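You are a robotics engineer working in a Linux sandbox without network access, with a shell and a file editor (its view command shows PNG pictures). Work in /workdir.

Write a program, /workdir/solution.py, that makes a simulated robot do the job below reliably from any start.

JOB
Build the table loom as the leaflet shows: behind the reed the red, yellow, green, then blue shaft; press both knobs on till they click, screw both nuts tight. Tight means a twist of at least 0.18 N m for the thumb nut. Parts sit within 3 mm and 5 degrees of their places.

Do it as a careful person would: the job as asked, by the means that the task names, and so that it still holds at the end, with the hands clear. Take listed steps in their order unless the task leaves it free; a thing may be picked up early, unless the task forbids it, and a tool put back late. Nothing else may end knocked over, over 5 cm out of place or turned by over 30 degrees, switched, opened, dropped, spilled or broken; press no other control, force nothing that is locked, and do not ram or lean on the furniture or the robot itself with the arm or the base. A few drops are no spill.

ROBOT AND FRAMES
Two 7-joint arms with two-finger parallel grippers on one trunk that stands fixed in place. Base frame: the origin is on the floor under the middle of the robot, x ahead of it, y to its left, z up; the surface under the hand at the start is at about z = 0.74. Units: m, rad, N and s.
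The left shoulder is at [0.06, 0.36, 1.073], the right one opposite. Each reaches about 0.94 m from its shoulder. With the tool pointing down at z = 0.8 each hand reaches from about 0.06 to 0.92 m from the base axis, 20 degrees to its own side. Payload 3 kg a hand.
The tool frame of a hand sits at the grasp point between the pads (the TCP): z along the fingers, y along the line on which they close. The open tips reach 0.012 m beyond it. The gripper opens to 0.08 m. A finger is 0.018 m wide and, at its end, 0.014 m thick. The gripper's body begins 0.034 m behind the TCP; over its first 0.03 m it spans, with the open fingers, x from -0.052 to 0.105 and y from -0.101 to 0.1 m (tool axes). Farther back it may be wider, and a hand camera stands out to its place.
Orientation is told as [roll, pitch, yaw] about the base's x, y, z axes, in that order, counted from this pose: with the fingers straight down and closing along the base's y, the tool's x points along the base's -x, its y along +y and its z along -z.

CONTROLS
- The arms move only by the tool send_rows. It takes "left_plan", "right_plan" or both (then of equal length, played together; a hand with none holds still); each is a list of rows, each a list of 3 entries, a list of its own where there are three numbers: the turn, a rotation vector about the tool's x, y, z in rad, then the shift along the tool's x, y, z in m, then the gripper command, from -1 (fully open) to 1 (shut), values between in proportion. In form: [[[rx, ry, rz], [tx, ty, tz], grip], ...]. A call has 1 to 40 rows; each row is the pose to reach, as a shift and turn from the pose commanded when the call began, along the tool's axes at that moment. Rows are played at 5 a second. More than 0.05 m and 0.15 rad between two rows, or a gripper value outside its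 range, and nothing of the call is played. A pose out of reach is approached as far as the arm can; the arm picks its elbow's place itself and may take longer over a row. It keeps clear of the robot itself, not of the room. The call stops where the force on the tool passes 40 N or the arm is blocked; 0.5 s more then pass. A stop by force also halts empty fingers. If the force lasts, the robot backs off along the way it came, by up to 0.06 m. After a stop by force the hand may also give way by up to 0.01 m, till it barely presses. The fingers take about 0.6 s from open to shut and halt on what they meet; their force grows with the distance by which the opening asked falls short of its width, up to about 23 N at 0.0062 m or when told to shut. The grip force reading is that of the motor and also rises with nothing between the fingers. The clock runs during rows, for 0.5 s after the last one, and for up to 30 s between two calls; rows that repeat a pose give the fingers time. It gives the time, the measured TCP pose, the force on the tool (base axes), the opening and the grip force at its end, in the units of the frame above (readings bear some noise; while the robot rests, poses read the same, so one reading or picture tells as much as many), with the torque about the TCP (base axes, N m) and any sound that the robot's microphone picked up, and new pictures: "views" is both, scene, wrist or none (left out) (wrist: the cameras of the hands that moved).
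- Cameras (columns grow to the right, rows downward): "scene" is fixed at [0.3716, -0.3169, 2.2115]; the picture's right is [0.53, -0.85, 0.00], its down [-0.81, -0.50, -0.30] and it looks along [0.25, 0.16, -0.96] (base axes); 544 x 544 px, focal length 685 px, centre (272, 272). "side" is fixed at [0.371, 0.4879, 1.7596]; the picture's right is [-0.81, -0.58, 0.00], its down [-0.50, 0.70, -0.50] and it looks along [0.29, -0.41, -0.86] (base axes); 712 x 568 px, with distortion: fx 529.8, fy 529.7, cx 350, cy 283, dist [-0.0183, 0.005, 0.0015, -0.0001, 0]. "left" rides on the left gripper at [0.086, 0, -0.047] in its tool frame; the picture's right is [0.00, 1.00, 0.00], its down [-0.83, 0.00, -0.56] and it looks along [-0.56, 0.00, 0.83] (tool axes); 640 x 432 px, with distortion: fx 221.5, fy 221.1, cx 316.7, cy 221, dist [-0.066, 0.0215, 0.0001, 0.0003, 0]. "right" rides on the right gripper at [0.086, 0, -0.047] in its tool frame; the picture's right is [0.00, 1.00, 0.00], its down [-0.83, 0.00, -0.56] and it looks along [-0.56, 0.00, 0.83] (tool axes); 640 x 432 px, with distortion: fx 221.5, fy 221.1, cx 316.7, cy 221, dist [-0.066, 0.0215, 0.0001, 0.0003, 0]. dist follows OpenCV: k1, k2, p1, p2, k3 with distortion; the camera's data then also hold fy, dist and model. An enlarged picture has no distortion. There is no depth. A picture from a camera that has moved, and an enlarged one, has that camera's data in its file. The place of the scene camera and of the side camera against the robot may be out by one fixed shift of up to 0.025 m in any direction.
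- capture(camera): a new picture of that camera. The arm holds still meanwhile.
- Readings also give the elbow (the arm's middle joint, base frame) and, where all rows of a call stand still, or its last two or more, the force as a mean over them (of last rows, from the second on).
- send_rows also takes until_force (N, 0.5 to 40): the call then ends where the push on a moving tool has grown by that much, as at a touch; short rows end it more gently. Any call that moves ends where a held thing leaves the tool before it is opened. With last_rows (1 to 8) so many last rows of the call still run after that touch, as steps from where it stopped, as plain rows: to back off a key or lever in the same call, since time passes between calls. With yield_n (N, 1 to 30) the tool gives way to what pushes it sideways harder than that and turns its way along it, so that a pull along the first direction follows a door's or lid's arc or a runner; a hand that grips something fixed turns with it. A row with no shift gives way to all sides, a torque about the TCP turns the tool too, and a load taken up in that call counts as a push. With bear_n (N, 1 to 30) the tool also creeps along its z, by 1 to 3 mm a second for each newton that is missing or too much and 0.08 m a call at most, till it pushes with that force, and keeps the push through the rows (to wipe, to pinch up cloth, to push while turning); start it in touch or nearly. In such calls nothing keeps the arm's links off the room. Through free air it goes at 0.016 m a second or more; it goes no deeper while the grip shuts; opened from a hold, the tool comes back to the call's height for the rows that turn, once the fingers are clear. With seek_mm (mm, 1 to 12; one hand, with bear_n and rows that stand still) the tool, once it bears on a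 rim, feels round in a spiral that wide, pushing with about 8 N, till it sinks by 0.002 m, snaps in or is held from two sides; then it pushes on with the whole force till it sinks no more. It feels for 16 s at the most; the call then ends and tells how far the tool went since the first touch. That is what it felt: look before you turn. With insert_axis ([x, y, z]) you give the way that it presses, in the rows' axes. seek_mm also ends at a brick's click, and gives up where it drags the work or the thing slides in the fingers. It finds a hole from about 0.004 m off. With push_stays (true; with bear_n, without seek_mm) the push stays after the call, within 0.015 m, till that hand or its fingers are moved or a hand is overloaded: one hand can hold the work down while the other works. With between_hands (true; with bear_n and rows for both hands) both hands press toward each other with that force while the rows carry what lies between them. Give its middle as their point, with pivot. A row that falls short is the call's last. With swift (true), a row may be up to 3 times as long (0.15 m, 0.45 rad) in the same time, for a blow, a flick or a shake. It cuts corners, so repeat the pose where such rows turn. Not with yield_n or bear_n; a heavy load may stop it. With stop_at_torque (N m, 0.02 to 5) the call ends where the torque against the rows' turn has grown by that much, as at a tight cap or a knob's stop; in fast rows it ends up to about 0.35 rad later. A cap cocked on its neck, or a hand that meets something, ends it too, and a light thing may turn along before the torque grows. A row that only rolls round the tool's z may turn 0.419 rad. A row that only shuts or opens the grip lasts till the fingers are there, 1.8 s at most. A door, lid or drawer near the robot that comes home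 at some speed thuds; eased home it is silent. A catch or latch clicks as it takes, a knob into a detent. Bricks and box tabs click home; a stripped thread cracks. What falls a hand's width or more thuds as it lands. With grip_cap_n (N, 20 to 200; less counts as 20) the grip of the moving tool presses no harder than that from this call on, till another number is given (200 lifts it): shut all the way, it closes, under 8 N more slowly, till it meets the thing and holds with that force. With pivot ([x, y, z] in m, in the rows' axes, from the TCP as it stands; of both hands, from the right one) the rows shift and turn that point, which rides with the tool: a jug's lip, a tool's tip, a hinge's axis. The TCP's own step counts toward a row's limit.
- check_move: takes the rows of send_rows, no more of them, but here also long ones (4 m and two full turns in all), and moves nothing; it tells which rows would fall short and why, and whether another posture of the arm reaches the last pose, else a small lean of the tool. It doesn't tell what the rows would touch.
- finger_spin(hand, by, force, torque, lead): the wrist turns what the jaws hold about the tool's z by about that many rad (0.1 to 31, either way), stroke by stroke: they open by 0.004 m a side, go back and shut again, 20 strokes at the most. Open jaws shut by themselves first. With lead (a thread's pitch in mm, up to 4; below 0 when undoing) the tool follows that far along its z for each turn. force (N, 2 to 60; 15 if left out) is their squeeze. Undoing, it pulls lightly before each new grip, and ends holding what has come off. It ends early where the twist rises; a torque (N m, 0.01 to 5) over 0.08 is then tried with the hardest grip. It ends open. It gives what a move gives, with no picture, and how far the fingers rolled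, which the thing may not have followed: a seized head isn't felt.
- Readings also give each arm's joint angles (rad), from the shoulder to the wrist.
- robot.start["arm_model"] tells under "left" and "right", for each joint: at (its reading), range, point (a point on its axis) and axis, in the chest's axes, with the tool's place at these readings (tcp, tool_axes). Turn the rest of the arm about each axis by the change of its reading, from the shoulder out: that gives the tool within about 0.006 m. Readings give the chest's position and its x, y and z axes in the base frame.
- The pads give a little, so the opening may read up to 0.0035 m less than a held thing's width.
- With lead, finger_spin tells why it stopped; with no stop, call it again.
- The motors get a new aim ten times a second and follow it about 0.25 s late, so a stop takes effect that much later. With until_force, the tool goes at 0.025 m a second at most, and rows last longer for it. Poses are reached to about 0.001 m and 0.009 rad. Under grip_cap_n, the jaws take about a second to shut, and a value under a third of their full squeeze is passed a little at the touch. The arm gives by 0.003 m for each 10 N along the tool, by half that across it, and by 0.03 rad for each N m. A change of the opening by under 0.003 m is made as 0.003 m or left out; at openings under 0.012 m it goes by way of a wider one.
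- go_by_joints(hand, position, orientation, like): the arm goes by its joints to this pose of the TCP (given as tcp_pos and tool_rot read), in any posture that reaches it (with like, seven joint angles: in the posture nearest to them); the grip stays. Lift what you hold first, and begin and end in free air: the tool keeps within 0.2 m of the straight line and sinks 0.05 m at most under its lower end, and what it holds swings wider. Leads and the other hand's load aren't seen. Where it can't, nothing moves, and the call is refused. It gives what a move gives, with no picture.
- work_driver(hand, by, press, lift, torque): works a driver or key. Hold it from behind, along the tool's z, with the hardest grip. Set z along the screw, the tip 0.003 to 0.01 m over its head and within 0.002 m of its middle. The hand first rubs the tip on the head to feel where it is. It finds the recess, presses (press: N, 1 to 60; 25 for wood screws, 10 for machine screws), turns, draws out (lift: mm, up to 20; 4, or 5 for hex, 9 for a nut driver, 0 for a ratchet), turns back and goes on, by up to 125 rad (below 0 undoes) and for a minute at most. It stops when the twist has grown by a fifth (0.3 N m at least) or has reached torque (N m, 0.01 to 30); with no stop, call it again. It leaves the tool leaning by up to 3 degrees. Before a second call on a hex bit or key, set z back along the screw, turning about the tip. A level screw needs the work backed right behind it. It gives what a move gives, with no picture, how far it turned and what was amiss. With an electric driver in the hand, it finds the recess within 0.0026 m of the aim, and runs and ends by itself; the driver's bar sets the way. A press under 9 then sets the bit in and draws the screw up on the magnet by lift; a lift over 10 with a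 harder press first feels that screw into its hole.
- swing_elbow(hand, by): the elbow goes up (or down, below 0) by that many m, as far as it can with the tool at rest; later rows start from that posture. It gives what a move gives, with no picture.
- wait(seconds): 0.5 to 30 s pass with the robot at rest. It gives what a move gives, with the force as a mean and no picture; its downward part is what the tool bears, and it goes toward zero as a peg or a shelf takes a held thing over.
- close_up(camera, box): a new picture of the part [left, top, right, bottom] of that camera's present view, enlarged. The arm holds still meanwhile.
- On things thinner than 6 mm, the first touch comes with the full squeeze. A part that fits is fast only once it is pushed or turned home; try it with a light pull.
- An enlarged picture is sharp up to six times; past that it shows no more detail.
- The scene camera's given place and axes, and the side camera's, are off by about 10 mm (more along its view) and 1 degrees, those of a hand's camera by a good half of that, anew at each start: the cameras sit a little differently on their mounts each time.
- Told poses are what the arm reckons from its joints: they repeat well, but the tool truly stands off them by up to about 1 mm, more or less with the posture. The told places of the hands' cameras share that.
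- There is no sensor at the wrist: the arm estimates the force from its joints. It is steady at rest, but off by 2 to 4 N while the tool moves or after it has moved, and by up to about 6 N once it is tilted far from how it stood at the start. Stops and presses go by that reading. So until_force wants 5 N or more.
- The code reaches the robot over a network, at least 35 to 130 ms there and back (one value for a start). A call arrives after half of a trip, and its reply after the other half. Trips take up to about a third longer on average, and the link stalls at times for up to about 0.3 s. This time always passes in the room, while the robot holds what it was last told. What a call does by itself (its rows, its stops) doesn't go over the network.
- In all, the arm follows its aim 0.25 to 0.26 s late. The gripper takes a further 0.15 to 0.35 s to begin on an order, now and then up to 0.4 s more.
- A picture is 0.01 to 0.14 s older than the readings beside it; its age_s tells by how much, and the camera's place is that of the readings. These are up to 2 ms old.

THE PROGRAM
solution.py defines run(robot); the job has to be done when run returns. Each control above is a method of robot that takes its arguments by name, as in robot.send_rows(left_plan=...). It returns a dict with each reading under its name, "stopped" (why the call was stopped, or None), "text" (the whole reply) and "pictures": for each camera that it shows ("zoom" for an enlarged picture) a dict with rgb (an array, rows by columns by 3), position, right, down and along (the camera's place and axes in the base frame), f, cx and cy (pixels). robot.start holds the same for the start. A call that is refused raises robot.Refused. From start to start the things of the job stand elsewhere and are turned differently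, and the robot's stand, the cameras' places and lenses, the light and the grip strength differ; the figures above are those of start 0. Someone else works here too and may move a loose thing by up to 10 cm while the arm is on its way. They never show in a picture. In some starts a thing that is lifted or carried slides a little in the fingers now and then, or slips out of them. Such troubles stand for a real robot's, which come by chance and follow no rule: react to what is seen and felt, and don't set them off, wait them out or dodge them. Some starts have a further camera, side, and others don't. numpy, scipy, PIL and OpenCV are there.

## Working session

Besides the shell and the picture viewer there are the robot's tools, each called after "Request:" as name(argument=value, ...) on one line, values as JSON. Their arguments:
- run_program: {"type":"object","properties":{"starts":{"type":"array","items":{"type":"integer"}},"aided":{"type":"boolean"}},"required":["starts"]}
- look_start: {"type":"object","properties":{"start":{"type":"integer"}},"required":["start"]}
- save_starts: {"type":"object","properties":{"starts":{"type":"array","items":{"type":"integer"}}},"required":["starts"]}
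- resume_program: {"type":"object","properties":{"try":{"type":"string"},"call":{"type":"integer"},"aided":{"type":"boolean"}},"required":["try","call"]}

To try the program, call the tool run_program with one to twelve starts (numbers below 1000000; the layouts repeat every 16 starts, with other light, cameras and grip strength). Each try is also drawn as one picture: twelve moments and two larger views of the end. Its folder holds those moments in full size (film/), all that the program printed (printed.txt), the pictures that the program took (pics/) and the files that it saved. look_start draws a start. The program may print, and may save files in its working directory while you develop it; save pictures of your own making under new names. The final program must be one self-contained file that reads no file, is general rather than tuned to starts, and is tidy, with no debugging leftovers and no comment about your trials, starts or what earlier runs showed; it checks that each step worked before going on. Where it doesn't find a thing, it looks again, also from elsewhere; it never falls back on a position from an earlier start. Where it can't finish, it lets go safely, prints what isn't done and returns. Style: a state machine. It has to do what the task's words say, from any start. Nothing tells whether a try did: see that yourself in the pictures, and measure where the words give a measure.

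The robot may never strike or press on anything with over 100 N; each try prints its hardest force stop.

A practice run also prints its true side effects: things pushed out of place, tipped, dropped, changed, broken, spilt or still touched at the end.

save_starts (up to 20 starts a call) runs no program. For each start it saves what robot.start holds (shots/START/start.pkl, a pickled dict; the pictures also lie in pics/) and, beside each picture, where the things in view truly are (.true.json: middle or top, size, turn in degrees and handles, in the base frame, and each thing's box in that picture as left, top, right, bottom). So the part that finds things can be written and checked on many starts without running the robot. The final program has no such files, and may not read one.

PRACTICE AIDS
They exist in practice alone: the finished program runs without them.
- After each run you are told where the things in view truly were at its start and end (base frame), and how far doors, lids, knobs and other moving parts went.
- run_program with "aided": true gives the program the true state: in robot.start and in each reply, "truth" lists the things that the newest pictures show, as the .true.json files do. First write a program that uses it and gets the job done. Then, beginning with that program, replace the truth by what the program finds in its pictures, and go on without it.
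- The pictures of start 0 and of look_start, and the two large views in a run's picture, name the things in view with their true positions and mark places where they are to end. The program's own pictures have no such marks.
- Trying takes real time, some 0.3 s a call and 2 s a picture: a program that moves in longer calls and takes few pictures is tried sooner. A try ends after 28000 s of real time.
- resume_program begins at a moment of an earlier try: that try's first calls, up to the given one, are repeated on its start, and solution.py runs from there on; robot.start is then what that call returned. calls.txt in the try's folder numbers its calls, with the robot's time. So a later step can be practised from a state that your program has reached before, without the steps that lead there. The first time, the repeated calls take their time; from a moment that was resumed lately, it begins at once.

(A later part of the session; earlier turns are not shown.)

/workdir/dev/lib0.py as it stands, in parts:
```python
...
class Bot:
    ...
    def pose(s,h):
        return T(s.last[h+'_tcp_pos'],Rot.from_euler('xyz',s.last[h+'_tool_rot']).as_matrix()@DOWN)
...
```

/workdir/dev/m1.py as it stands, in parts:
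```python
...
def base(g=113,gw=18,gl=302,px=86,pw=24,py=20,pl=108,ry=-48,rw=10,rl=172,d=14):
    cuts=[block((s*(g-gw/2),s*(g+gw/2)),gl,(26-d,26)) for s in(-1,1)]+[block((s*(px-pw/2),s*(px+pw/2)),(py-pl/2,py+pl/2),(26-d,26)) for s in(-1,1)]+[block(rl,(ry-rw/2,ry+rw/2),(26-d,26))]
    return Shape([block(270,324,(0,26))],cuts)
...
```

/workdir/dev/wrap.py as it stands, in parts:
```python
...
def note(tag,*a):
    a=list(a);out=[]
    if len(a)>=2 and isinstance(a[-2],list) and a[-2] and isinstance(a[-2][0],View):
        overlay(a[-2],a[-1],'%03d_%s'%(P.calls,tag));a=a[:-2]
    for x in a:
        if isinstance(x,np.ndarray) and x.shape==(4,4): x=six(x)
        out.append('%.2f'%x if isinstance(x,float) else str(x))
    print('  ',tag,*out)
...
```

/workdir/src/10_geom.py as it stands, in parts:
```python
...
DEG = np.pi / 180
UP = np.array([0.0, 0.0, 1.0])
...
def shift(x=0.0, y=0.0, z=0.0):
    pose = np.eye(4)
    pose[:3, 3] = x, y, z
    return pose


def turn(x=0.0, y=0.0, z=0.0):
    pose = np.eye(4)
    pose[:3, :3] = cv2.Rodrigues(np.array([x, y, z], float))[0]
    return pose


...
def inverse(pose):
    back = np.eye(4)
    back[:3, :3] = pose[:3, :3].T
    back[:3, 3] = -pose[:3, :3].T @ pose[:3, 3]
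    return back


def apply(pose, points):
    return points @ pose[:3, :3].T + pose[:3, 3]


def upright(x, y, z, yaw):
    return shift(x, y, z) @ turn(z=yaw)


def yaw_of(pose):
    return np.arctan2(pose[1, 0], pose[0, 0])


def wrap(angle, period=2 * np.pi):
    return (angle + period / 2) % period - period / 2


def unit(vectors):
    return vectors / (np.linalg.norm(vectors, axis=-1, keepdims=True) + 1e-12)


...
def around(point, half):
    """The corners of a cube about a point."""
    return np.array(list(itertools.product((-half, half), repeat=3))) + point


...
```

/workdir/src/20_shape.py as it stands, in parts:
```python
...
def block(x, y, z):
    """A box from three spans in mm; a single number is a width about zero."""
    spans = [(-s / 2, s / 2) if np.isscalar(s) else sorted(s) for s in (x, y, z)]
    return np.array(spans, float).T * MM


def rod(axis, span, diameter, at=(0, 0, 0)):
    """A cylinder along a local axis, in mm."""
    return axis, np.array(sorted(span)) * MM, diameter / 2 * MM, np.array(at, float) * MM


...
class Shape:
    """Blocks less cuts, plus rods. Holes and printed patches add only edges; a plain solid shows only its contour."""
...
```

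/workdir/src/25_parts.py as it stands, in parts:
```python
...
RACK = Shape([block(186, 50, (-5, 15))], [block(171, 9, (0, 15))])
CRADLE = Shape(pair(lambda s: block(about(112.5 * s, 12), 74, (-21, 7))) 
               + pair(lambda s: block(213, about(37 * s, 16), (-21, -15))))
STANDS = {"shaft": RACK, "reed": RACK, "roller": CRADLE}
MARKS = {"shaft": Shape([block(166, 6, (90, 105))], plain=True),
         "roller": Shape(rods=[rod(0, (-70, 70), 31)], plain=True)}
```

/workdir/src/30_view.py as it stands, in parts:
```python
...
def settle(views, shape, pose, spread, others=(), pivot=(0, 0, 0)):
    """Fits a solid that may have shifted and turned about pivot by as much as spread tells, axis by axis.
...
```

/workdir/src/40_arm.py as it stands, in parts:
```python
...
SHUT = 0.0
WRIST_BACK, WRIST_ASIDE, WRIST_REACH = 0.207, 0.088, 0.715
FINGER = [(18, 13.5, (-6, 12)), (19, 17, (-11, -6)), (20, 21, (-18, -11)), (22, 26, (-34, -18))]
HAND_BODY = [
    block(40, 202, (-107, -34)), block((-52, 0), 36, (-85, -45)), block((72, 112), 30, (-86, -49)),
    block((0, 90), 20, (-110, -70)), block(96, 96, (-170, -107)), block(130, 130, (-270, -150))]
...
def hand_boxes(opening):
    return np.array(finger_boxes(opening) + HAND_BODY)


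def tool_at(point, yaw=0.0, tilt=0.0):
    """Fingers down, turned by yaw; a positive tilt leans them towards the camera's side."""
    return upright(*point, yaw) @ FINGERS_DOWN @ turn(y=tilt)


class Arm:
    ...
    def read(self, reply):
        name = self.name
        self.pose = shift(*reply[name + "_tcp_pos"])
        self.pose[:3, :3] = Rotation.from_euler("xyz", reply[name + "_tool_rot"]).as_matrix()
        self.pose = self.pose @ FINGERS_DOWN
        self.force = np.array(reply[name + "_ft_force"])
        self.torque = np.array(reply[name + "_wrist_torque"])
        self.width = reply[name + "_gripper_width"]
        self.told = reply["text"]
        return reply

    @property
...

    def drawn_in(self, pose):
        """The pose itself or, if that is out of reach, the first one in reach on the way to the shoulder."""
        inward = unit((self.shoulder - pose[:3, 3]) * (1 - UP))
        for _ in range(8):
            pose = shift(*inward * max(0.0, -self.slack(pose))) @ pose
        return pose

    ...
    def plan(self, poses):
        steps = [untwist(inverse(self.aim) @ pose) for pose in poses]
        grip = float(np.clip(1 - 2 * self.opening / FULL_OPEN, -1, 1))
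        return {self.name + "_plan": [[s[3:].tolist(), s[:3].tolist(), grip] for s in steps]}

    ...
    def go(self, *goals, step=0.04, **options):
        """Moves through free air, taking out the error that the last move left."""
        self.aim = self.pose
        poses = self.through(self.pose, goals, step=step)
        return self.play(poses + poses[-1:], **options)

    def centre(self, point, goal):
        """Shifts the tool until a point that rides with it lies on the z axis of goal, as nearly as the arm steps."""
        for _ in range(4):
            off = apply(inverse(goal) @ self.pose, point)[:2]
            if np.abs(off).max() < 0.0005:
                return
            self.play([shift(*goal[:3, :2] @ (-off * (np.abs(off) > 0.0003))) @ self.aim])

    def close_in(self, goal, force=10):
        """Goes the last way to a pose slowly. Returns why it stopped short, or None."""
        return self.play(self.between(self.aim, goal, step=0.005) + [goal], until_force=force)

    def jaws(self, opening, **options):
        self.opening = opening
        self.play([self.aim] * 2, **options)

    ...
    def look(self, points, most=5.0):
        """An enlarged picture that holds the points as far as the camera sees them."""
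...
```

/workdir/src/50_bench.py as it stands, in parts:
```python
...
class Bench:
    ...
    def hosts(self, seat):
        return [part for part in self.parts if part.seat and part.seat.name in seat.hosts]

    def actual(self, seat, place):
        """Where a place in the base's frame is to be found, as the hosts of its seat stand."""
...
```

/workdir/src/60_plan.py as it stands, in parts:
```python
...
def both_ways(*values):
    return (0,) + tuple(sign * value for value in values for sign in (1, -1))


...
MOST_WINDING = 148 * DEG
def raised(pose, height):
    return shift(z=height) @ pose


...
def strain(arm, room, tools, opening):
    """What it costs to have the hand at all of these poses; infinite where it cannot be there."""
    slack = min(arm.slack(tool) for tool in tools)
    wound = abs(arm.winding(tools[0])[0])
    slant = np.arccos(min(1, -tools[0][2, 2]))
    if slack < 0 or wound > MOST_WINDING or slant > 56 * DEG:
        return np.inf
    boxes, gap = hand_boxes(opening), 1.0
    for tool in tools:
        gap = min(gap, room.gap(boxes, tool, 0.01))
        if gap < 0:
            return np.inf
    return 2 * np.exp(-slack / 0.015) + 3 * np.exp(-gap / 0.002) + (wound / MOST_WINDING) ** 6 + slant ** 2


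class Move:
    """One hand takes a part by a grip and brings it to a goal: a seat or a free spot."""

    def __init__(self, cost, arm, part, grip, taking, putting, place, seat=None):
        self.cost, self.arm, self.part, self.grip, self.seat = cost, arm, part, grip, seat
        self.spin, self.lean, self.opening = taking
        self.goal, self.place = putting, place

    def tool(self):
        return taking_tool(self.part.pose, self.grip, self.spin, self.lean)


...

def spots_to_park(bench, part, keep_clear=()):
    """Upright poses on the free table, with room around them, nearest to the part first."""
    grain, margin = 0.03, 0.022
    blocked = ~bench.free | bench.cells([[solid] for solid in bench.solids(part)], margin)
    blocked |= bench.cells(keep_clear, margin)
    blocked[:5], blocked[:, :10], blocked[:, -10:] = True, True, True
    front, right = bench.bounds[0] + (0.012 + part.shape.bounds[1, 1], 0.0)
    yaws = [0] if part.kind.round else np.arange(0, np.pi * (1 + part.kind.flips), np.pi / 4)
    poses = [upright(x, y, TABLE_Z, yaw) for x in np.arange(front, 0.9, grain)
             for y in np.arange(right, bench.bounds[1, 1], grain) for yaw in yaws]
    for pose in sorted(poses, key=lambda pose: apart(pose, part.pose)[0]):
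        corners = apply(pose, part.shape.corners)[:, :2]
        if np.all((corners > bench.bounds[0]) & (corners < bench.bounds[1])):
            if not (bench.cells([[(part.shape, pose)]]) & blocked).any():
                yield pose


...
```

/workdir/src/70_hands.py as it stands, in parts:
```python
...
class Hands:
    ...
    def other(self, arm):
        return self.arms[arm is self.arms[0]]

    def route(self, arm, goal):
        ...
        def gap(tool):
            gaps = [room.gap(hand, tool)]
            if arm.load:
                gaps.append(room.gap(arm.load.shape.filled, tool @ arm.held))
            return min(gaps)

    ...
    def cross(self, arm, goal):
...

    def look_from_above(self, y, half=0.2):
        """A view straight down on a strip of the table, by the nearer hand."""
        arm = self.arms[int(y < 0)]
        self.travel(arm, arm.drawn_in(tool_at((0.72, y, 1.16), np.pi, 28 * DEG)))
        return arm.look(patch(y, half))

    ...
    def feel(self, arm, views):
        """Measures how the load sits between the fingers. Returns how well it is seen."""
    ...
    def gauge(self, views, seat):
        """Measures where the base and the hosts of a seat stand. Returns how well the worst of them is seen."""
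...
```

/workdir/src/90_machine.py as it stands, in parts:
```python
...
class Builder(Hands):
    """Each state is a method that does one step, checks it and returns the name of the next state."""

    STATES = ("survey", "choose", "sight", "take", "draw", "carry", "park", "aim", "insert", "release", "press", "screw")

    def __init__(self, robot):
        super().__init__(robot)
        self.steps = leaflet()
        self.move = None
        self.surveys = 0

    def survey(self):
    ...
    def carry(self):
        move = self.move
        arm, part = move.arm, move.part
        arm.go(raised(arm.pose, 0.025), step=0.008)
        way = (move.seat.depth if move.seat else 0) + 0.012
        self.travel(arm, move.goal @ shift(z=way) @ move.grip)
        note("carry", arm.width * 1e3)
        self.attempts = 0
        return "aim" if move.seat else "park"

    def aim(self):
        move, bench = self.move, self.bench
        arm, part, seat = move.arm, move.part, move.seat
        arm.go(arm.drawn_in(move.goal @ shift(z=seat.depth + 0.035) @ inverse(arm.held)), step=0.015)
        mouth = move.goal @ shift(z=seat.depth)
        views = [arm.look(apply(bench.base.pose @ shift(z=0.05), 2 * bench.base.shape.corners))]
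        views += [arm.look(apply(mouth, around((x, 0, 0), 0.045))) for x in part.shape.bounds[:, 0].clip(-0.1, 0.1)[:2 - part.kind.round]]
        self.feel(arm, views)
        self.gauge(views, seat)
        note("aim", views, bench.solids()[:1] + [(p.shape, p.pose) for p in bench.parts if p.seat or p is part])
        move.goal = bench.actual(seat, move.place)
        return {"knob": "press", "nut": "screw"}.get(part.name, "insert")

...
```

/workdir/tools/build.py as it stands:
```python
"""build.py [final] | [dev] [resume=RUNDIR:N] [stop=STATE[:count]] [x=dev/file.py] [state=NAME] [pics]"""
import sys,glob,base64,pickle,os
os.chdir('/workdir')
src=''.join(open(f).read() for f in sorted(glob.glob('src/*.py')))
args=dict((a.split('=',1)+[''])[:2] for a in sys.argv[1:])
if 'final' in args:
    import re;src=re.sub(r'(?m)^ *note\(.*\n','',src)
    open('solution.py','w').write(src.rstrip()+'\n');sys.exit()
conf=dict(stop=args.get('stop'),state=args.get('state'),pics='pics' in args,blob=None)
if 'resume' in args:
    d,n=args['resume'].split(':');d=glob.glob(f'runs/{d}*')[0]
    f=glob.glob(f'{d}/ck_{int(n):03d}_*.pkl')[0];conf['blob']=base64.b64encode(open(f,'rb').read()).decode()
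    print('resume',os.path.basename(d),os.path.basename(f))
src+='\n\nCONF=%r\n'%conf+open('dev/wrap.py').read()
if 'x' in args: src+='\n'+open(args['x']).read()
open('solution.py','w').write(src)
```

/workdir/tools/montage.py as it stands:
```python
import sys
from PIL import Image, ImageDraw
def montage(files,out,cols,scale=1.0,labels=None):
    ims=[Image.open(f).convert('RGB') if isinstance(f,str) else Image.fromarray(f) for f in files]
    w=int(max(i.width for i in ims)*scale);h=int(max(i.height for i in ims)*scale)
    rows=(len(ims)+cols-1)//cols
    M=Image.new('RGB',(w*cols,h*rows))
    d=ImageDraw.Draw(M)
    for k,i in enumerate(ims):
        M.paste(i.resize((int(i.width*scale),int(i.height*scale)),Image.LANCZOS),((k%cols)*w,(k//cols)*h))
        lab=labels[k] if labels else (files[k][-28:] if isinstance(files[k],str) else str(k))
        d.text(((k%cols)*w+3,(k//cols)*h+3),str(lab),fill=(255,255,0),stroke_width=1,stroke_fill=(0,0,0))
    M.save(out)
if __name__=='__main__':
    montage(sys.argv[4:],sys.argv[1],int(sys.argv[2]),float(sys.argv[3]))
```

View /workdir/tmp/m.jpg

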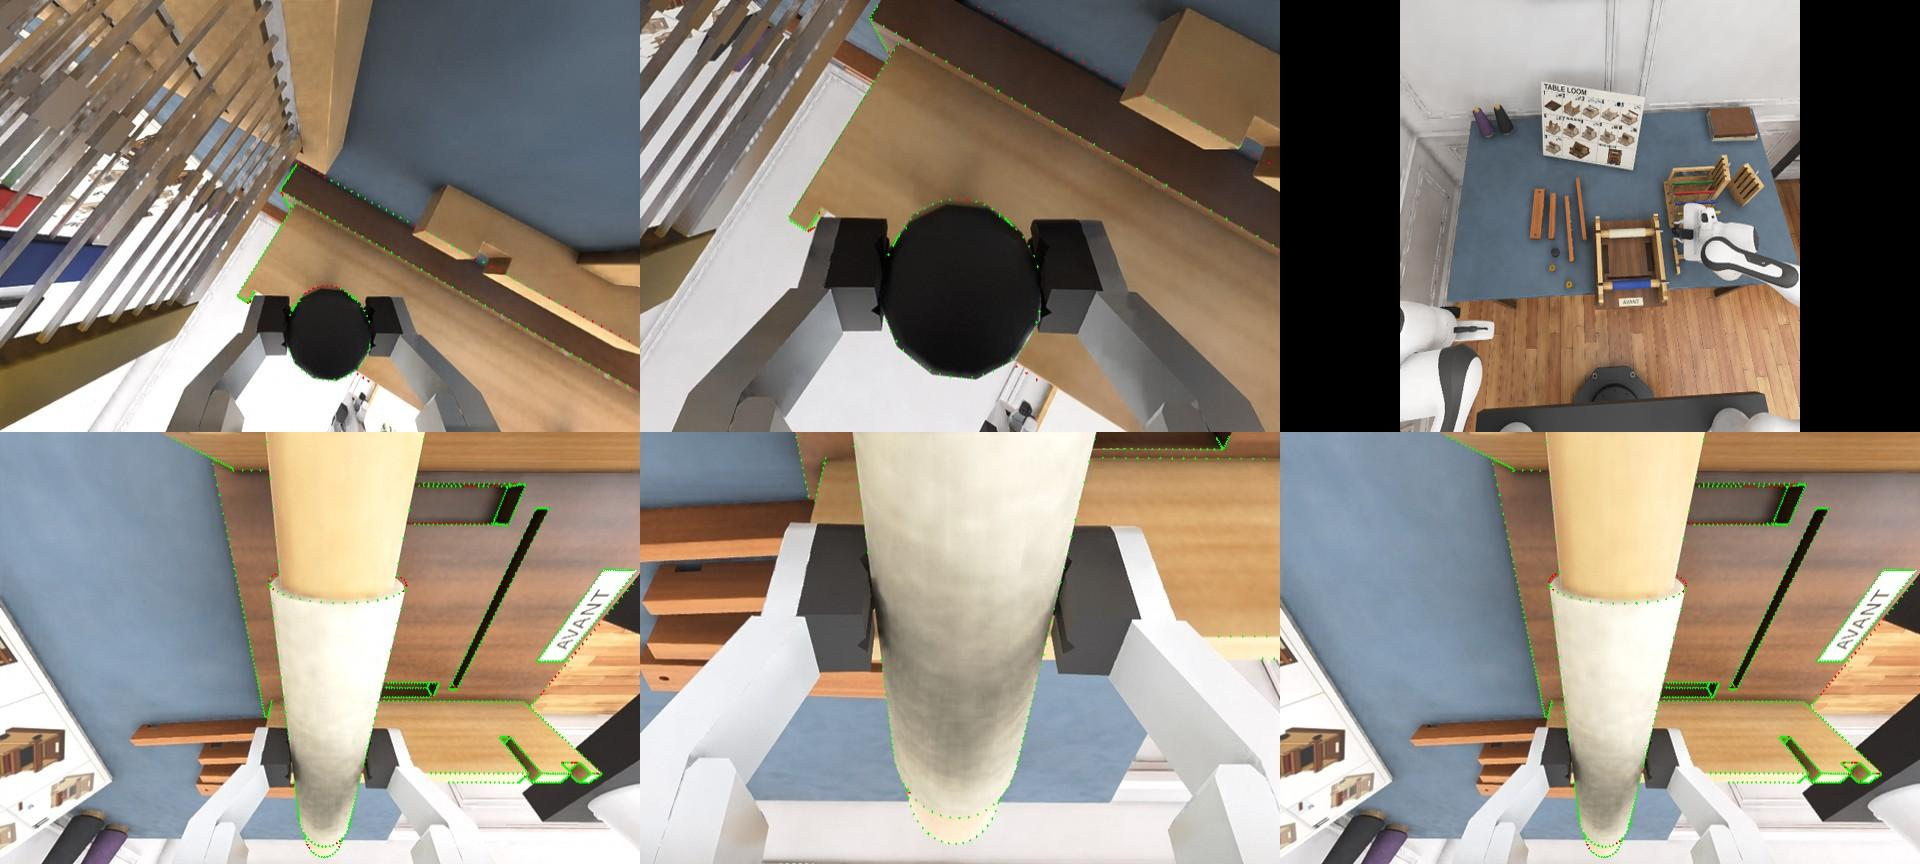

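```bash
cd /workdir && python - <<'E'
p='/workdir/src/25_parts.py';s=open(p).read()
s=s.replace('''MARKS = {''','''STUB = Shape(rods=[rod(2, (-2, 18.5), 10)])
MARKS = {''').replace("(-21, 7))) \n","(-21, 7)))\n")
open(p,'w').write(s)
p='/workdir/src/60_plan.py';s=open(p).read()
s=s.replace('''def spots_to_park(''','''def backing_tool(arm, bench, roller):
    """Where shut fingers stand against the short end of a roller's axle."""
    end = upright(*apply(roller.pose, np.array([-0.123, 0, 0])), yaw_of(bench.base.pose))
    tools = [end @ turn(x=lean) @ turn(y=-5 * DEG) @ tool_at((-0.009, 0, 0.003), yaw)
             for yaw in (0, np.pi) for lean in np.array(both_ways(10, 20, 30)) * DEG]
    room = bench.room()
    return min(tools, key=lambda tool: strain(arm, room, [shift(*-0.005 * end[:3, 0]) @ tool], SHUT))


def spots_to_park(''')
open(p,'w').write(s)
p='/workdir/src/90_machine.py';s=open(p).read()
s=s.replace('''        return "aim" if move.seat else "park"
''','''        return "park" if not move.seat else "brace" if part.name == "knob" else "aim"

    def brace(self):
        move, bench = self.move, self.bench
        helper, (roller,) = self.other(move.arm), bench.hosts(move.seat)
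        helper.opening = SHUT
        outward = -bench.base.pose[:3, 0]
        self.cross(helper, raised(shift(*0.012 * outward) @ backing_tool(helper, bench, roller), 0.08))
        views = [helper.look(apply(bench.base.pose, 2 * bench.base.shape.corners)), helper.look(apply(roller.pose, roller.shape.corners))]
        self.gauge(views, move.seat)
        note("brace", views, [(p.shape, p.pose) for p in bench.parts if p.seat or p is bench.base])
        tool = backing_tool(helper, bench, roller)
        helper.go(shift(*0.008 * outward) @ tool, step=0.02)
        helper.close_in(tool, 6)
        note("braced", inverse(tool) @ helper.pose, helper.force)
        return "start"

    def start(self):
        move, bench = self.move, self.bench
        arm, part, seat = move.arm, move.part, move.seat
        goal = bench.actual(seat, move.place)
        eye = (arm.held_eye())[:2]
        aside = -unit(eye) * max(np.linalg.norm(eye), 0.025)
        arm.go(goal @ shift(*aside, seat.depth + 0.01) @ inverse(arm.held), step=0.012)
        views = [arm.look(apply(goal, around((0, 0, 0.01), 0.016))), arm.look(apply(arm.pose @ arm.held, 1.3 * part.shape.corners))]
        self.feel(arm, views[1:])
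        move.goal, merit = settle(views[:1], STUB, goal, np.array([0.004, 0.004, 0.001, 0, 0, 0]), [(part.shape, part.pose)])
        note("stub", merit, inverse(goal) @ move.goal, views, [(STUB, move.goal), (part.shape, part.pose)])
        return "press"

    def press(self):
        move = self.move
        arm, part, seat = move.arm, move.part, move.seat
        helper = self.other(arm)
        arm.go(move.goal @ shift(z=seat.depth + 0.003) @ inverse(arm.held), step=0.008)
        arm.centre(arm.held[:3, 3], move.goal)
        note("over", inverse(move.goal) @ arm.pose @ arm.held, arm.force)
        for _ in range(14):
            stopped = arm.close_in(shift(*-0.0025 * move.goal[:3, 2]) @ arm.aim, 30)
            helper.read(P.last)
            note("push", inverse(move.goal) @ arm.pose @ arm.held, arm.force, helper.force, inverse(helper.aim) @ helper.pose, stopped, [l for l in arm.told.split(chr(10)) if "sound" in l or "click" in l])
            if stopped or "click" in arm.told or arm.force @ move.goal[:3, 2] > 25:
                break
        print(arm.told)
        return "done"
''')
s=s.replace('"release", "press"','"release", "brace", "start", "press"')
s=s.replace('''        return {"knob": "press", "nut": "screw"}.get(part.name, "insert")''','''        return "screw" if part.name == "nut" else "insert"''')
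s=s.replace("eye = (arm.held_eye())[:2]","eye = (inverse(arm.held) @ arm.lens)[:2, 3]")
open(p,'w').write(s)
E
python tools/build.py resume=021:52 state=brace
```

```text
resume 021_start1 ck_052_aim_call198.pkl
```

Request:
resume_program(try="021_start1", call=198)

```text
start 1: the program ran to its end; ended at 358 s after 27 calls; force stops 0; side effects: loom roller1 is still touched; loom knob1 is still touched; picture: runs/022_start1/film.png
truly, at the start (base frame, m): loom base middle [0.784, -0.063, 0.753], turned -92.0 degrees; loom side middle [0.788, 0.372, 0.79], turned -92.0 degrees; breast beam middle [0.839, 0.122, 0.753], turned -175.0 degrees; castle post middle [0.906, -0.457, 0.837], turned -95.0 degrees; loom side middle [0.737, 0.483, 0.79], turned -85.0 degrees; breast beam middle [0.759, 0.174, 0.753], turned 4.0 degrees; castle post middle [0.867, -0.557, 0.837], turned -68.0 degrees; cloth roller middle [0.588, -0.373, 0.761], turned 0.0 degrees; warp roller middle [0.662, -0.373, 0.761], turned 180.0 degrees; red heddle shaft middle [0.84, -0.34, 0.797], turned -90.0 degrees; yellow heddle shaft middle [0.756, -0.34, 0.797], turned -90.0 degrees; green heddle shaft middle [0.882, -0.34, 0.797], turned -90.0 degrees; blue heddle shaft middle [0.798, -0.34, 0.797], turned -90.0 degrees; loom reed middle [0.924, -0.34, 0.812], turned -90.0 degrees; reed cap middle [0.813, 0.244, 0.752], turned -2.0 degrees; castle top middle [0.83, 0.307, 0.748], turned -4.0 degrees
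truly, at the end (base frame, m): loom base middle [0.612, -0.057, 0.752], turned -90.0 degrees; loom side middle [0.613, 0.058, 0.799], turned -90.0 degrees; breast beam middle [0.839, 0.122, 0.753], turned -175.0 degrees; castle post middle [0.906, -0.457, 0.837], turned -95.0 degrees; loom side middle [0.612, -0.168, 0.799], turned -90.0 degrees; breast beam middle [0.759, 0.174, 0.753], turned 4.0 degrees; castle post middle [0.867, -0.557, 0.837], turned -68.0 degrees; cloth roller middle [0.52, -0.062, 0.817], turned 0.0 degrees; warp roller middle [0.705, -0.061, 0.819], turned 180.0 degrees; red heddle shaft middle [0.84, -0.34, 0.797], turned -90.0 degrees; yellow heddle shaft middle [0.756, -0.34, 0.797], turned -90.0 degrees; green heddle shaft middle [0.882, -0.34, 0.797], turned -90.0 degrees; blue heddle shaft middle [0.798, -0.34, 0.797], turned -90.0 degrees; loom reed middle [0.924, -0.34, 0.812], turned -90.0 degrees; reed cap middle [0.813, 0.244, 0.752], turned -2.0 degrees; castle top middle [0.83, 0.307, 0.748], turned -4.0 degrees
4] press c206 t338 
   over [-0.4  0.4 22.  -4.1 -0.4  3.4] [-1.3  0.8  1.7]
   push [-0.5  0.5 19.2 -4.1 -0.4  3.4] [-0.7 -1.   1.5] [ 0.   1.  -0.8] [-0.2  0.  -0.6  0.3  1.3  3.5] None []
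   push [-0.5  0.3 17.1 -4.1 -0.4  3.4] [-1.1 -0.4  1.6] [ 0.   1.2 -0.9] [-0.3  0.  -0.7  0.3  1.3  3.5] None []
   push [-0.5 -0.1 15.1 -4.1 -2.5  2.5] [-0.8 -0.9  1.9] [ 0.   1.5 -0.8] [-0.3  0.  -0.7  0.3  1.3  3.5] None []
   push [-0.   0.  11.9 -4.1 -2.5  2.5] [-1.7 -1.2  0.8] [-0.4  0.9 -0.6] [-0.3  0.  -0.7  0.3  1.3  3.5] None []
   push [ 0.1 -0.1  9.7 -4.1 -0.4  3.4] [-0.8 -0.8  0.5] [-0.5  0.8 -0.7] [-0.3  0.  -0.7  0.3  1.3  3.5] None []
   push [-0.1  0.1  7.5 -4.1 -0.4  3.4] [-0.7 -0.5  1.1] [-0.4  0.9 -0.8] [-0.3  0.  -0.7  0.3  1.3  3.5] None []
   push [-0.2 -0.   4.5 -4.1 -0.4  3.4] [-1.3  0.   0.8] [-0.4  0.9 -0.8] [-0.3  0.  -0.7  0.3  1.3  3.5] None []
   push [ 0.  -0.2  2.2 -4.1 -0.4  3.4] [-0.8 -0.9  0.2] [-0.5  1.  -0.7] [-0.3  0.  -0.7  0.3  1.3  3.5] None []
   push [-0.1 -0.2  1.  -5.   0.1  3.4] [-2.4 -3.7  0.3] [-0.5  3.5 -0.8] [ 0.2  0.2 -0.6  0.3  1.3  3.5] None []
   push [ 0.3 -0.1 -0.1 -5.8  2.6  4.3] [-1.6 -6.2  0.2] [-0.9  5.2 -0.7] [ 1.3  0.5 -0.6  0.1  3.3  1.5] None []
   push [ 0.  -0.4 -1.1 -7.5  3.6  4.3] [-2.1 -7.9  0.1] [-1.3  6.7 -0.6] [ 2.3  0.8 -0.9  0.1  5.3  1.5] None []
   push [ 0.1 -0.8 -2.  -7.5  3.6  4.3] [ -2.9 -10.3   0.6] [-2.3  7.5  0.6] [ 3.1  1.  -0.9  1.   0.3  0.5] None []
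   push [ 0.2 -0.4 -2.9 -7.8  4.6  2.9] [ -4.7 -13.6   0.3] [-2.6  9.4  0.9] [ 3.9  1.  -1.3  0.9  0.3 -1.5] None []
   push [ 0.1 -0.7 -3.8 -7.4  5.4  3.3] [ -5.3 -15.5   0. ] [-2.6 11.5  1. ] [ 4.7  1.3 -1.2  0.9  0.3 -1.5] None []
t: 358.0
left_tcp_pos: [0.7064, 0.0799, 0.8211]
left_tool_rot: [-0.001, -0.087, -1.578]
left_ft_force: [-2.6, 11.5, 1.0]
left_wrist_torque: [-0.02, 0.0, -0.06]
left_gripper_width: 0.0
left_finger_force: 26.6
left_joint angles: [0.333, 0.784, 0.073, 1.58, 0.042, 0.752, -1.223]
left_elbow: [0.3238, 0.2619, 1.239]
right_tcp_pos: [0.7032, -0.1953, 0.8197]
right_tool_rot: [-0.686, -0.648, 2.012]
right_ft_force: [-5.3, -15.5, 0.0]
right_wrist_torque: [-0.12, -0.02, -0.08]
right_gripper_width: 0.0329
right_finger_force: 33.6
right_joint angles: [-0.824, 1.164, 1.014, 2.051, -0.066, 0.017, -2.054]
right_elbow: [0.3201, -0.538, 1.1579]
right joints allow a turn about the tool's z of: [5.061, -2.443]
chest position: [-0.0001, -0.0, 1.0732]
chest axes: [[1.0, 0.0, 0.0002], [0.0, 1.0, 0.0001], [-0.0002, -0.0001, 1.0]]
```

```bash
cd /workdir && head -12 runs/022_start1/printed.txt; python tools/montage.py tmp/m.jpg 1 1.0 $(ls runs/022_start1/ov_*); ls runs/022_start1
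```

```text
[52] brace c198 t0 
   base 0.83 [-0.3 -0.8  0.2 -1.3  1.6 -3.5]
   host 0.89 [-0.5  0.1 -0.1 -0.  -0.4  0.1]
   brace
   braced [-0.2  0.  -0.6  0.3  1.3  3.5] [-0.1  2.  -0.7]
[53] start c203 t337 
   held 0.94 [ -0.9  -0.3  -0.2  -0.  -11.   -0. ]
   stub 1.00 [ 0.1 -1.1 -0.3  0.   0.   0. ]
[54] press c206 t338 
   over [-0.4  0.4 22.  -4.1 -0.4  3.4] [-1.3  0.8  1.7]
   push [-0.5  0.5 19.2 -4.1 -0.4  3.4] [-0.7 -1.   1.5] [ 0.   1.  -0.8] [-0.2  0.  -0.6  0.3  1.3  3.5] None []
   push [-0.5  0.3 17.1 -4.1 -0.4  3.4] [-1.1 -0.4  1.6] [ 0.   1.2 -0.9] [-0.3  0.  -0.7  0.3  1.3  3.5] None []
calls.txt
ck_052_brace_call198.pkl
ck_053_start_call203.pkl
ck_054_press_call206.pkl
film
film.png
ov_201_brace.jpg
ov_206_stub.jpg
pics
printed.txt
solution.py
```

View /workdir/tmp/m.jpg

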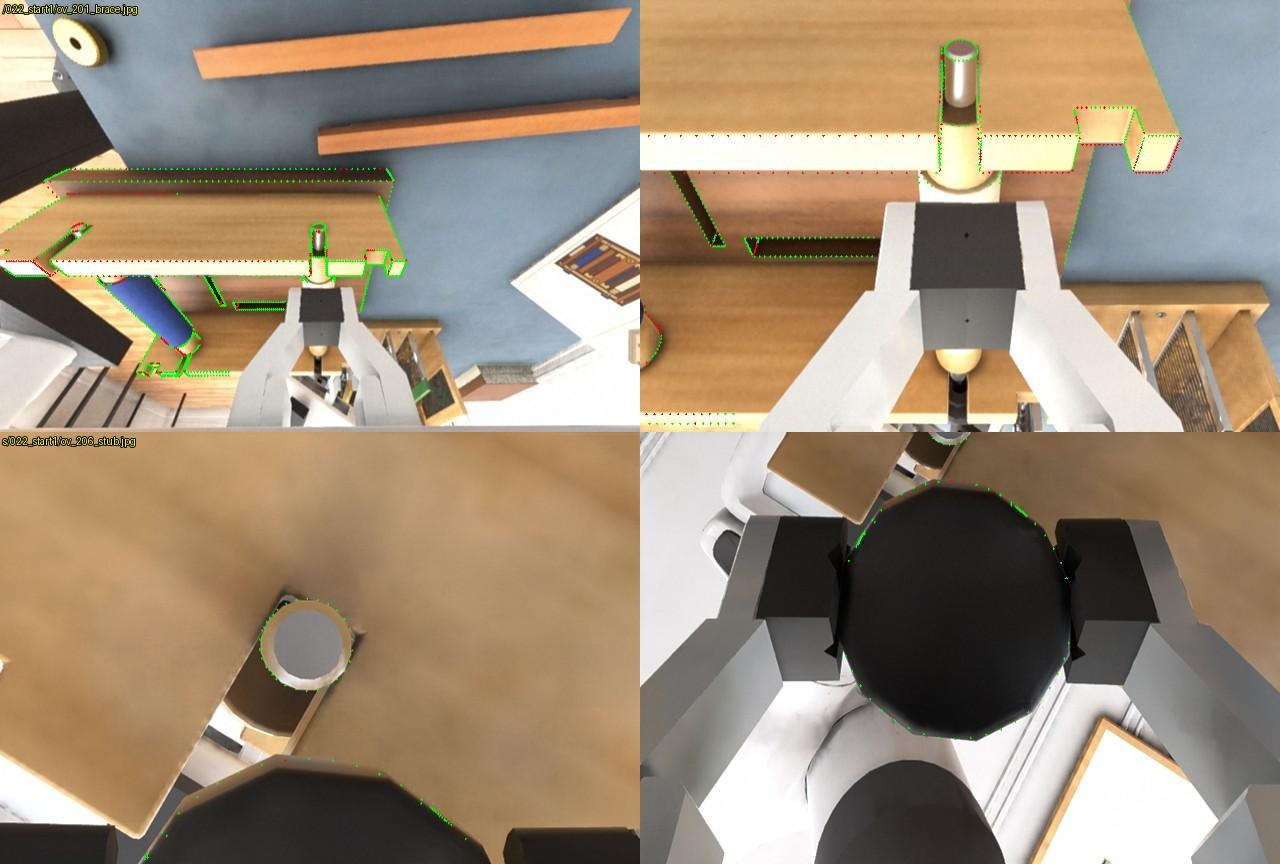

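```bash
cd /workdir && python - <<'E'
p='/workdir/src/70_hands.py';s=open(p).read()
s=s.replace('''    def look_from_above(''','''    def squeeze(self, arm, way):
        """Moves one hand by a short way and the other by as much against it. Returns the force between them."""
        goals = {arm: shift(*way) @ arm.aim, self.other(arm): shift(*-way) @ self.other(arm).aim}
        plans = [hand.plan([goal] * 2) for hand, goal in goals.items()]
        reply = self.robot.send_rows(**plans[0], **plans[1])
        for hand, goal in goals.items():
            hand.read(reply)
            hand.aim = hand.pose if reply["stopped"] else goal
        return (self.other(arm).force - arm.force) @ unit(way) / 2

    def look_from_above(''')
open(p,'w').write(s)
p='/workdir/src/90_machine.py';s=open(p).read()
a=s.index("        for _ in range(14):");b=s.index("    def aim(")
s=s[:a]+'''        inward = -move.goal[:3, 2]
        arm.close_in(shift(*inward * (seat.depth + 0.001)) @ arm.aim, 6)
        note("on", inverse(move.goal) @ arm.pose @ arm.held, arm.force)
        for _ in range(12):
            force = self.squeeze(arm, 0.0015 * inward)
            note("push", inverse(move.goal) @ arm.pose @ arm.held, arm.force, helper.force, force, (arm.point - helper.point) @ inward * 1e3, [l for l in arm.told.split(chr(10)) if "sound" in l or "click" in l])
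            if "click" in arm.told or force > 32:
                break
        print(arm.told[:300], list(P.last))
        arm.jaws(0.042)
        helper.go(shift(*inward * 0.012) @ helper.pose, step=0.01)
        self.cross(helper, helper.home)
        return "release"

'''+s[b:]
open(p,'w').write(s)
E
python tools/build.py resume=022:54 stop=aim
```

```text
resume 022_start1 ck_054_press_call206.pkl
```

Request:
resume_program(try="022_start1", call=206)

```text
start 1: the program crashed; ended at 374 s after 24 calls; force stops 0; side effects: loom side0 is still touched; picture: runs/023_start1/film.png
truly, at the start (base frame, m): loom base middle [0.784, -0.063, 0.753], turned -92.0 degrees; loom side middle [0.788, 0.372, 0.79], turned -92.0 degrees; breast beam middle [0.839, 0.122, 0.753], turned -175.0 degrees; castle post middle [0.906, -0.457, 0.837], turned -95.0 degrees; loom side middle [0.737, 0.483, 0.79], turned -85.0 degrees; breast beam middle [0.759, 0.174, 0.753], turned 4.0 degrees; castle post middle [0.867, -0.557, 0.837], turned -68.0 degrees; cloth roller middle [0.588, -0.373, 0.761], turned 0.0 degrees; warp roller middle [0.662, -0.373, 0.761], turned 180.0 degrees; red heddle shaft middle [0.84, -0.34, 0.797], turned -90.0 degrees; yellow heddle shaft middle [0.756, -0.34, 0.797], turned -90.0 degrees; green heddle shaft middle [0.882, -0.34, 0.797], turned -90.0 degrees; blue heddle shaft middle [0.798, -0.34, 0.797], turned -90.0 degrees; loom reed middle [0.924, -0.34, 0.812], turned -90.0 degrees; reed cap middle [0.813, 0.244, 0.752], turned -2.0 degrees; castle top middle [0.83, 0.307, 0.748], turned -4.0 degrees
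truly, at the end (base frame, m): loom base middle [0.614, -0.053, 0.752], turned -89.0 degrees; loom side middle [0.612, 0.058, 0.799], turned -89.0 degrees; breast beam middle [0.839, 0.122, 0.753], turned -175.0 degrees; castle post middle [0.906, -0.457, 0.837], turned -95.0 degrees; loom side middle [0.615, -0.166, 0.799], turned -89.0 degrees; breast beam middle [0.759, 0.174, 0.753], turned 4.0 degrees; castle post middle [0.867, -0.557, 0.837], turned -68.0 degrees; cloth roller middle [0.521, -0.064, 0.817], turned 2.0 degrees; warp roller middle [0.705, -0.061, 0.819], turned -179.0 degrees; red heddle shaft middle [0.84, -0.34, 0.797], turned -90.0 degrees; yellow heddle shaft middle [0.756, -0.34, 0.797], turned -90.0 degrees; green heddle shaft middle [0.882, -0.34, 0.797], turned -90.0 degrees; blue heddle shaft middle [0.798, -0.34, 0.797], turned -90.0 degrees; loom reed middle [0.924, -0.34, 0.812], turned -90.0 degrees; reed cap middle [0.813, 0.244, 0.752], turned -2.0 degrees; castle top middle [0.83, 0.307, 0.748], turned -4.0 degrees
275.32 []
   push [ 0.4 -0.7  1.7 -7.5  3.6  4.3] [ -3.  -10.8   1.6] [-2.1 12.8  0.7] 11.80 -275.22 []
   push [ 0.3 -0.7  1.8 -5.2  5.2  3.8] [ -4.1 -13.1   1.8] [-0.4 15.5 -0.7] 14.31 -275.22 []
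   push [ 0.3 -0.7  1.7 -7.4  5.4  3.3] [ -5.3 -16.3   1.8] [-2.6 18.1 -0.5] 17.21 -275.12 []
   push [ 0.3 -0.7  1.7 -7.4  5.4  3.3] [ -6.2 -18.    1.9] [-0.7 19.5 -0.7] 18.77 -275.12 []
   push [ 0.2 -0.8  1.7 -9.5  7.7  3.8] [ -7.1 -21.6   1.6] [-4.5 24.   0.5] 22.81 -274.92 []
   push [ 0.5 -0.8  1.3 -6.9 10.2 -3.4] [ -6.8 -22.1   0.6] [-1.4 24.4 -0.4] 23.27 -274.12 []
   push [ 0.4 -1.2  1.2 -6.9 10.2 -3.4] [ -7.8 -24.4   0.8] [-2.2 27.   0.2] 25.72 -273.92 []
   push [ -0.1  -1.7   1.2 -12.4  11.9  -3.1] [ -6.8 -27.5   0.7] [-3.5 31.1  0.9] 29.31 -273.92 []
   push [ -0.1  -2.1   1.5 -13.2  14.5  -2.3] [ -6.8 -28.9   0.2] [-2.8 32.4  0.6] 30.67 -274.02 []
t: 354.5
left_tcp_pos: [0.7076, 0.0734, 0.8206]
left_tool_rot: [-0.003, -0.07, -1.573]
left_ft_force: [-2.8, 32.4, 0.6]
left_wrist_torque: [-0.01, 0.07, 0.0]
left_gripper_width: 0.0
left_finger_force: 26.3
left_joint angles: [0.351, 0.798, 0.065, 1.55, 0.028, 0.771, -1.197]
left_elbow: [0.324, 0.257 ['stopped', 'text', 't', 'left_tcp_pos', 'left_tool_rot', 'left_ft_force', 'left_wrist_torque', 'left_gripper_width', 'left_finger_force', 'left_joint angles', 'left_elbow', 'right_tcp_pos', 'right_tool_rot', 'right_ft_force', 'right_wrist_torque', 'right_gripper_width', 'right_finger_force', 'right_joint angles', 'right_elbow', "left joints allow a turn about the tool's z of", "right joints allow a turn about the tool's z of", 'chest position', 'chest axes', 'pictures']
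[55] release c223 t361 
   seated 0.29 [-1.4 -0.8  0.6  1.8 -3.4  0. ]
[56] choose c226 t364 
[57] sight c226 t364 cloth knob r
   sight 1.00 [ 0.6 -0.3 -0.5 -0.   0.  -0. ]
[58] take c228 t370 
Traceback (most recent call last):
  File "solution.py", line 1688, in run
    try: b.run(state)
         ~~~~~^^^^^^^
  File "solution.py", line 1605, in run
    state = getattr(self, state)()
  File "solution.py", line 1683, in g
    return f(self)
  File "solution.py", line 1459, in take
    raise Setback(f"the fingers met something on their way to the {part.name}")
<run_path>.Setback: the fingers met something on their way to the knob
```

```bash
cd /workdir && head -8 runs/023_start1/printed.txt; tail -22 runs/023_start1/calls.txt; python - <<'E'
from PIL import Image
a=Image.open('runs/023_start1/film.png');print(a.size)
a.crop((0,a.height*3//5,a.width,a.height)).save('tmp/m.png')
E
```

```text
[54] press c206 t0 
   over [ 0.1 -0.1 22.  -3.2 -1.   3.4] [-0.8 -0.1  1.6]
   on [-0.  -0.5  1.7 -3.2 -1.   3.4] [-2.1 -0.3  2. ]
   push [ 0.  -0.4  1.8 -3.2 -1.   3.4] [-2.3 -2.3  1.9] [-0.5  4.7 -0.3] 3.51 -275.41 []
   push [-0.  -0.4  1.7 -4.9  2.1  4.3] [-3.7 -5.4  1.9] [-0.8  6.9  0. ] 6.16 -275.31 []
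   push [ 0.4 -0.7  1.8 -4.4  2.6  2.9] [-4.4 -8.2  0.7] [-1.7 10.6  0.7] 9.41 -275.32 []
   push [ 0.4 -0.7  1.7 -7.5  3.6  4.3] [ -3.  -10.8   1.6] [-2.1 12.8  0.7] 11.80 -275.22 []
   push [ 0.3 -0.7  1.8 -5.2  5.2  3.8] [ -4.1 -13.1   1.8] [-0.4 15.5 -0.7] 14.31 -275.22 []
209 343.2 s send_rows
210 344.3 s send_rows
211 345.3 s send_rows
212 346.3 s send_rows
213 347.3 s send_rows
214 348.4 s send_rows
215 349.4 s send_rows
216 350.4 s send_rows
217 351.4 s send_rows
218 352.4 s send_rows
219 353.5 s send_rows
220 354.5 s send_rows
221 355.9 s send_rows
222 357.1 s send_rows
223 361.2 s send_rows
224 362.2 s send_rows
225 364.0 s send_rows
226 364.1 s close_up
227 370.1 s send_rows
228 370.2 s close_up
229 371.7 s send_rows
230 373.2 s send_rows
(1280, 1000)
```

View /workdir/runs/023_start1/film.png

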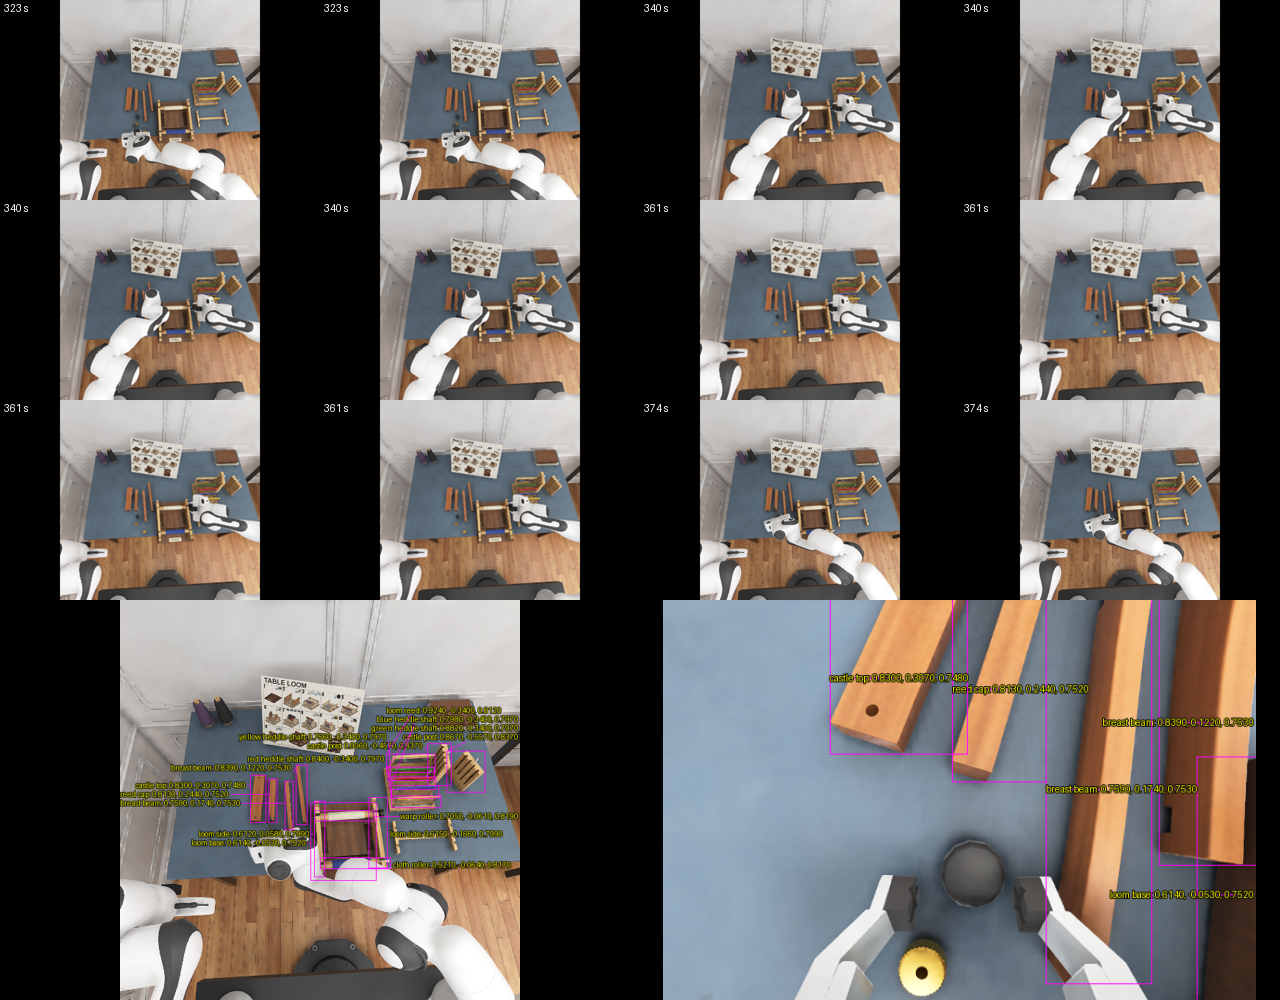

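```bash
cd /workdir && python - <<'E'
p='/workdir/src/40_arm.py';s=open(p).read()
s=s.replace('''WRIST_BACK, WRIST_ASIDE, WRIST_REACH = 0.207, 0.088, 0.715
''','''WRIST_BACK, WRIST_ASIDE, WRIST_REACH = 0.207, 0.088, 0.715
UPPER_ARM, FOREARM = 0.327, 0.393
''')
s=s.replace('''    def drawn_in(self''','''    def limb(self, pose):
        """Boxes round the wrist and the forearm, with the elbow up, and the pose of their frame."""
        x, y, _ = apply(inverse(pose), self.shoulder)
        frame = pose @ turn(z=np.arctan2(y, x))
        wrist = np.array([WRIST_ASIDE, 0, -WRIST_BACK])
        span = self.shoulder - apply(frame, wrist)
        length, ahead = np.linalg.norm(span), unit(span)
        along = min(FOREARM, (length ** 2 + FOREARM ** 2 - UPPER_ARM ** 2) / (2 * length))
        to_elbow = along * ahead + np.sqrt(FOREARM ** 2 - along ** 2) * unit(UP - ahead * ahead[2])
        middles = wrist + np.outer([0, 0.25, 0.5], to_elbow @ frame[:3, :3])
        return middles[:, None] + block(100, 150, 100), frame

    def drawn_in(self''')
open(p,'w').write(s)
p='/workdir/src/60_plan.py';s=open(p).read()
a=s.index("    boxes, gap = hand_boxes(opening), 1.0");b=s.index("class Move:")
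s=s[:a]+'''    cost = 2 * np.exp(-slack / 0.015) + (wound / MOST_WINDING) ** 6 + slant ** 2
    hand = hand_boxes(opening)
    for wanted, placed in ((0.002, [(hand, tool) for tool in tools]), (0.004, [(np.array(HAND_BODY), tools[0])]),
                           (0.01, [arm.limb(tools[0])])):
        gap = 5 * wanted
        for boxes, pose in placed:
            gap = room.gap(boxes, pose, gap)
            if gap < 0:
                return np.inf
        cost += 3 * np.exp(-gap / wanted)
    return cost


'''+s[b:]
open(p,'w').write(s)
p='/workdir/src/70_hands.py';s=open(p).read()
s=s.replace("gaps = [room.gap(hand, tool)]","gaps = [room.gap(hand, tool), room.gap(*arm.limb(tool))]")
open(p,'w').write(s)
p='/workdir/dev/wrap.py';s=open(p).read()
s=s.replace("            return r\n","""            if n!='check_move':
                odd=[l for l in r['text'].split(chr(10)) if l and not l.startswith(('t:','left','right','chest','zoom','stopped'))]
                if odd and n!='close_up': print('   TEXT',n,odd)
            return r
""")
open(p,'w').write(s)
p='/workdir/src/90_machine.py';s=open(p).read()
s=s.replace("        print(arm.told[:300], list(P.last))\n","").replace(''', [l for l in arm.told.split(chr(10)) if "sound" in l or "click" in l])''',", len(arm.told))")
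open(p,'w').write(s)
E
python tools/build.py resume=022:54 stop=aim
```

```text
resume 022_start1 ck_054_press_call206.pkl
```

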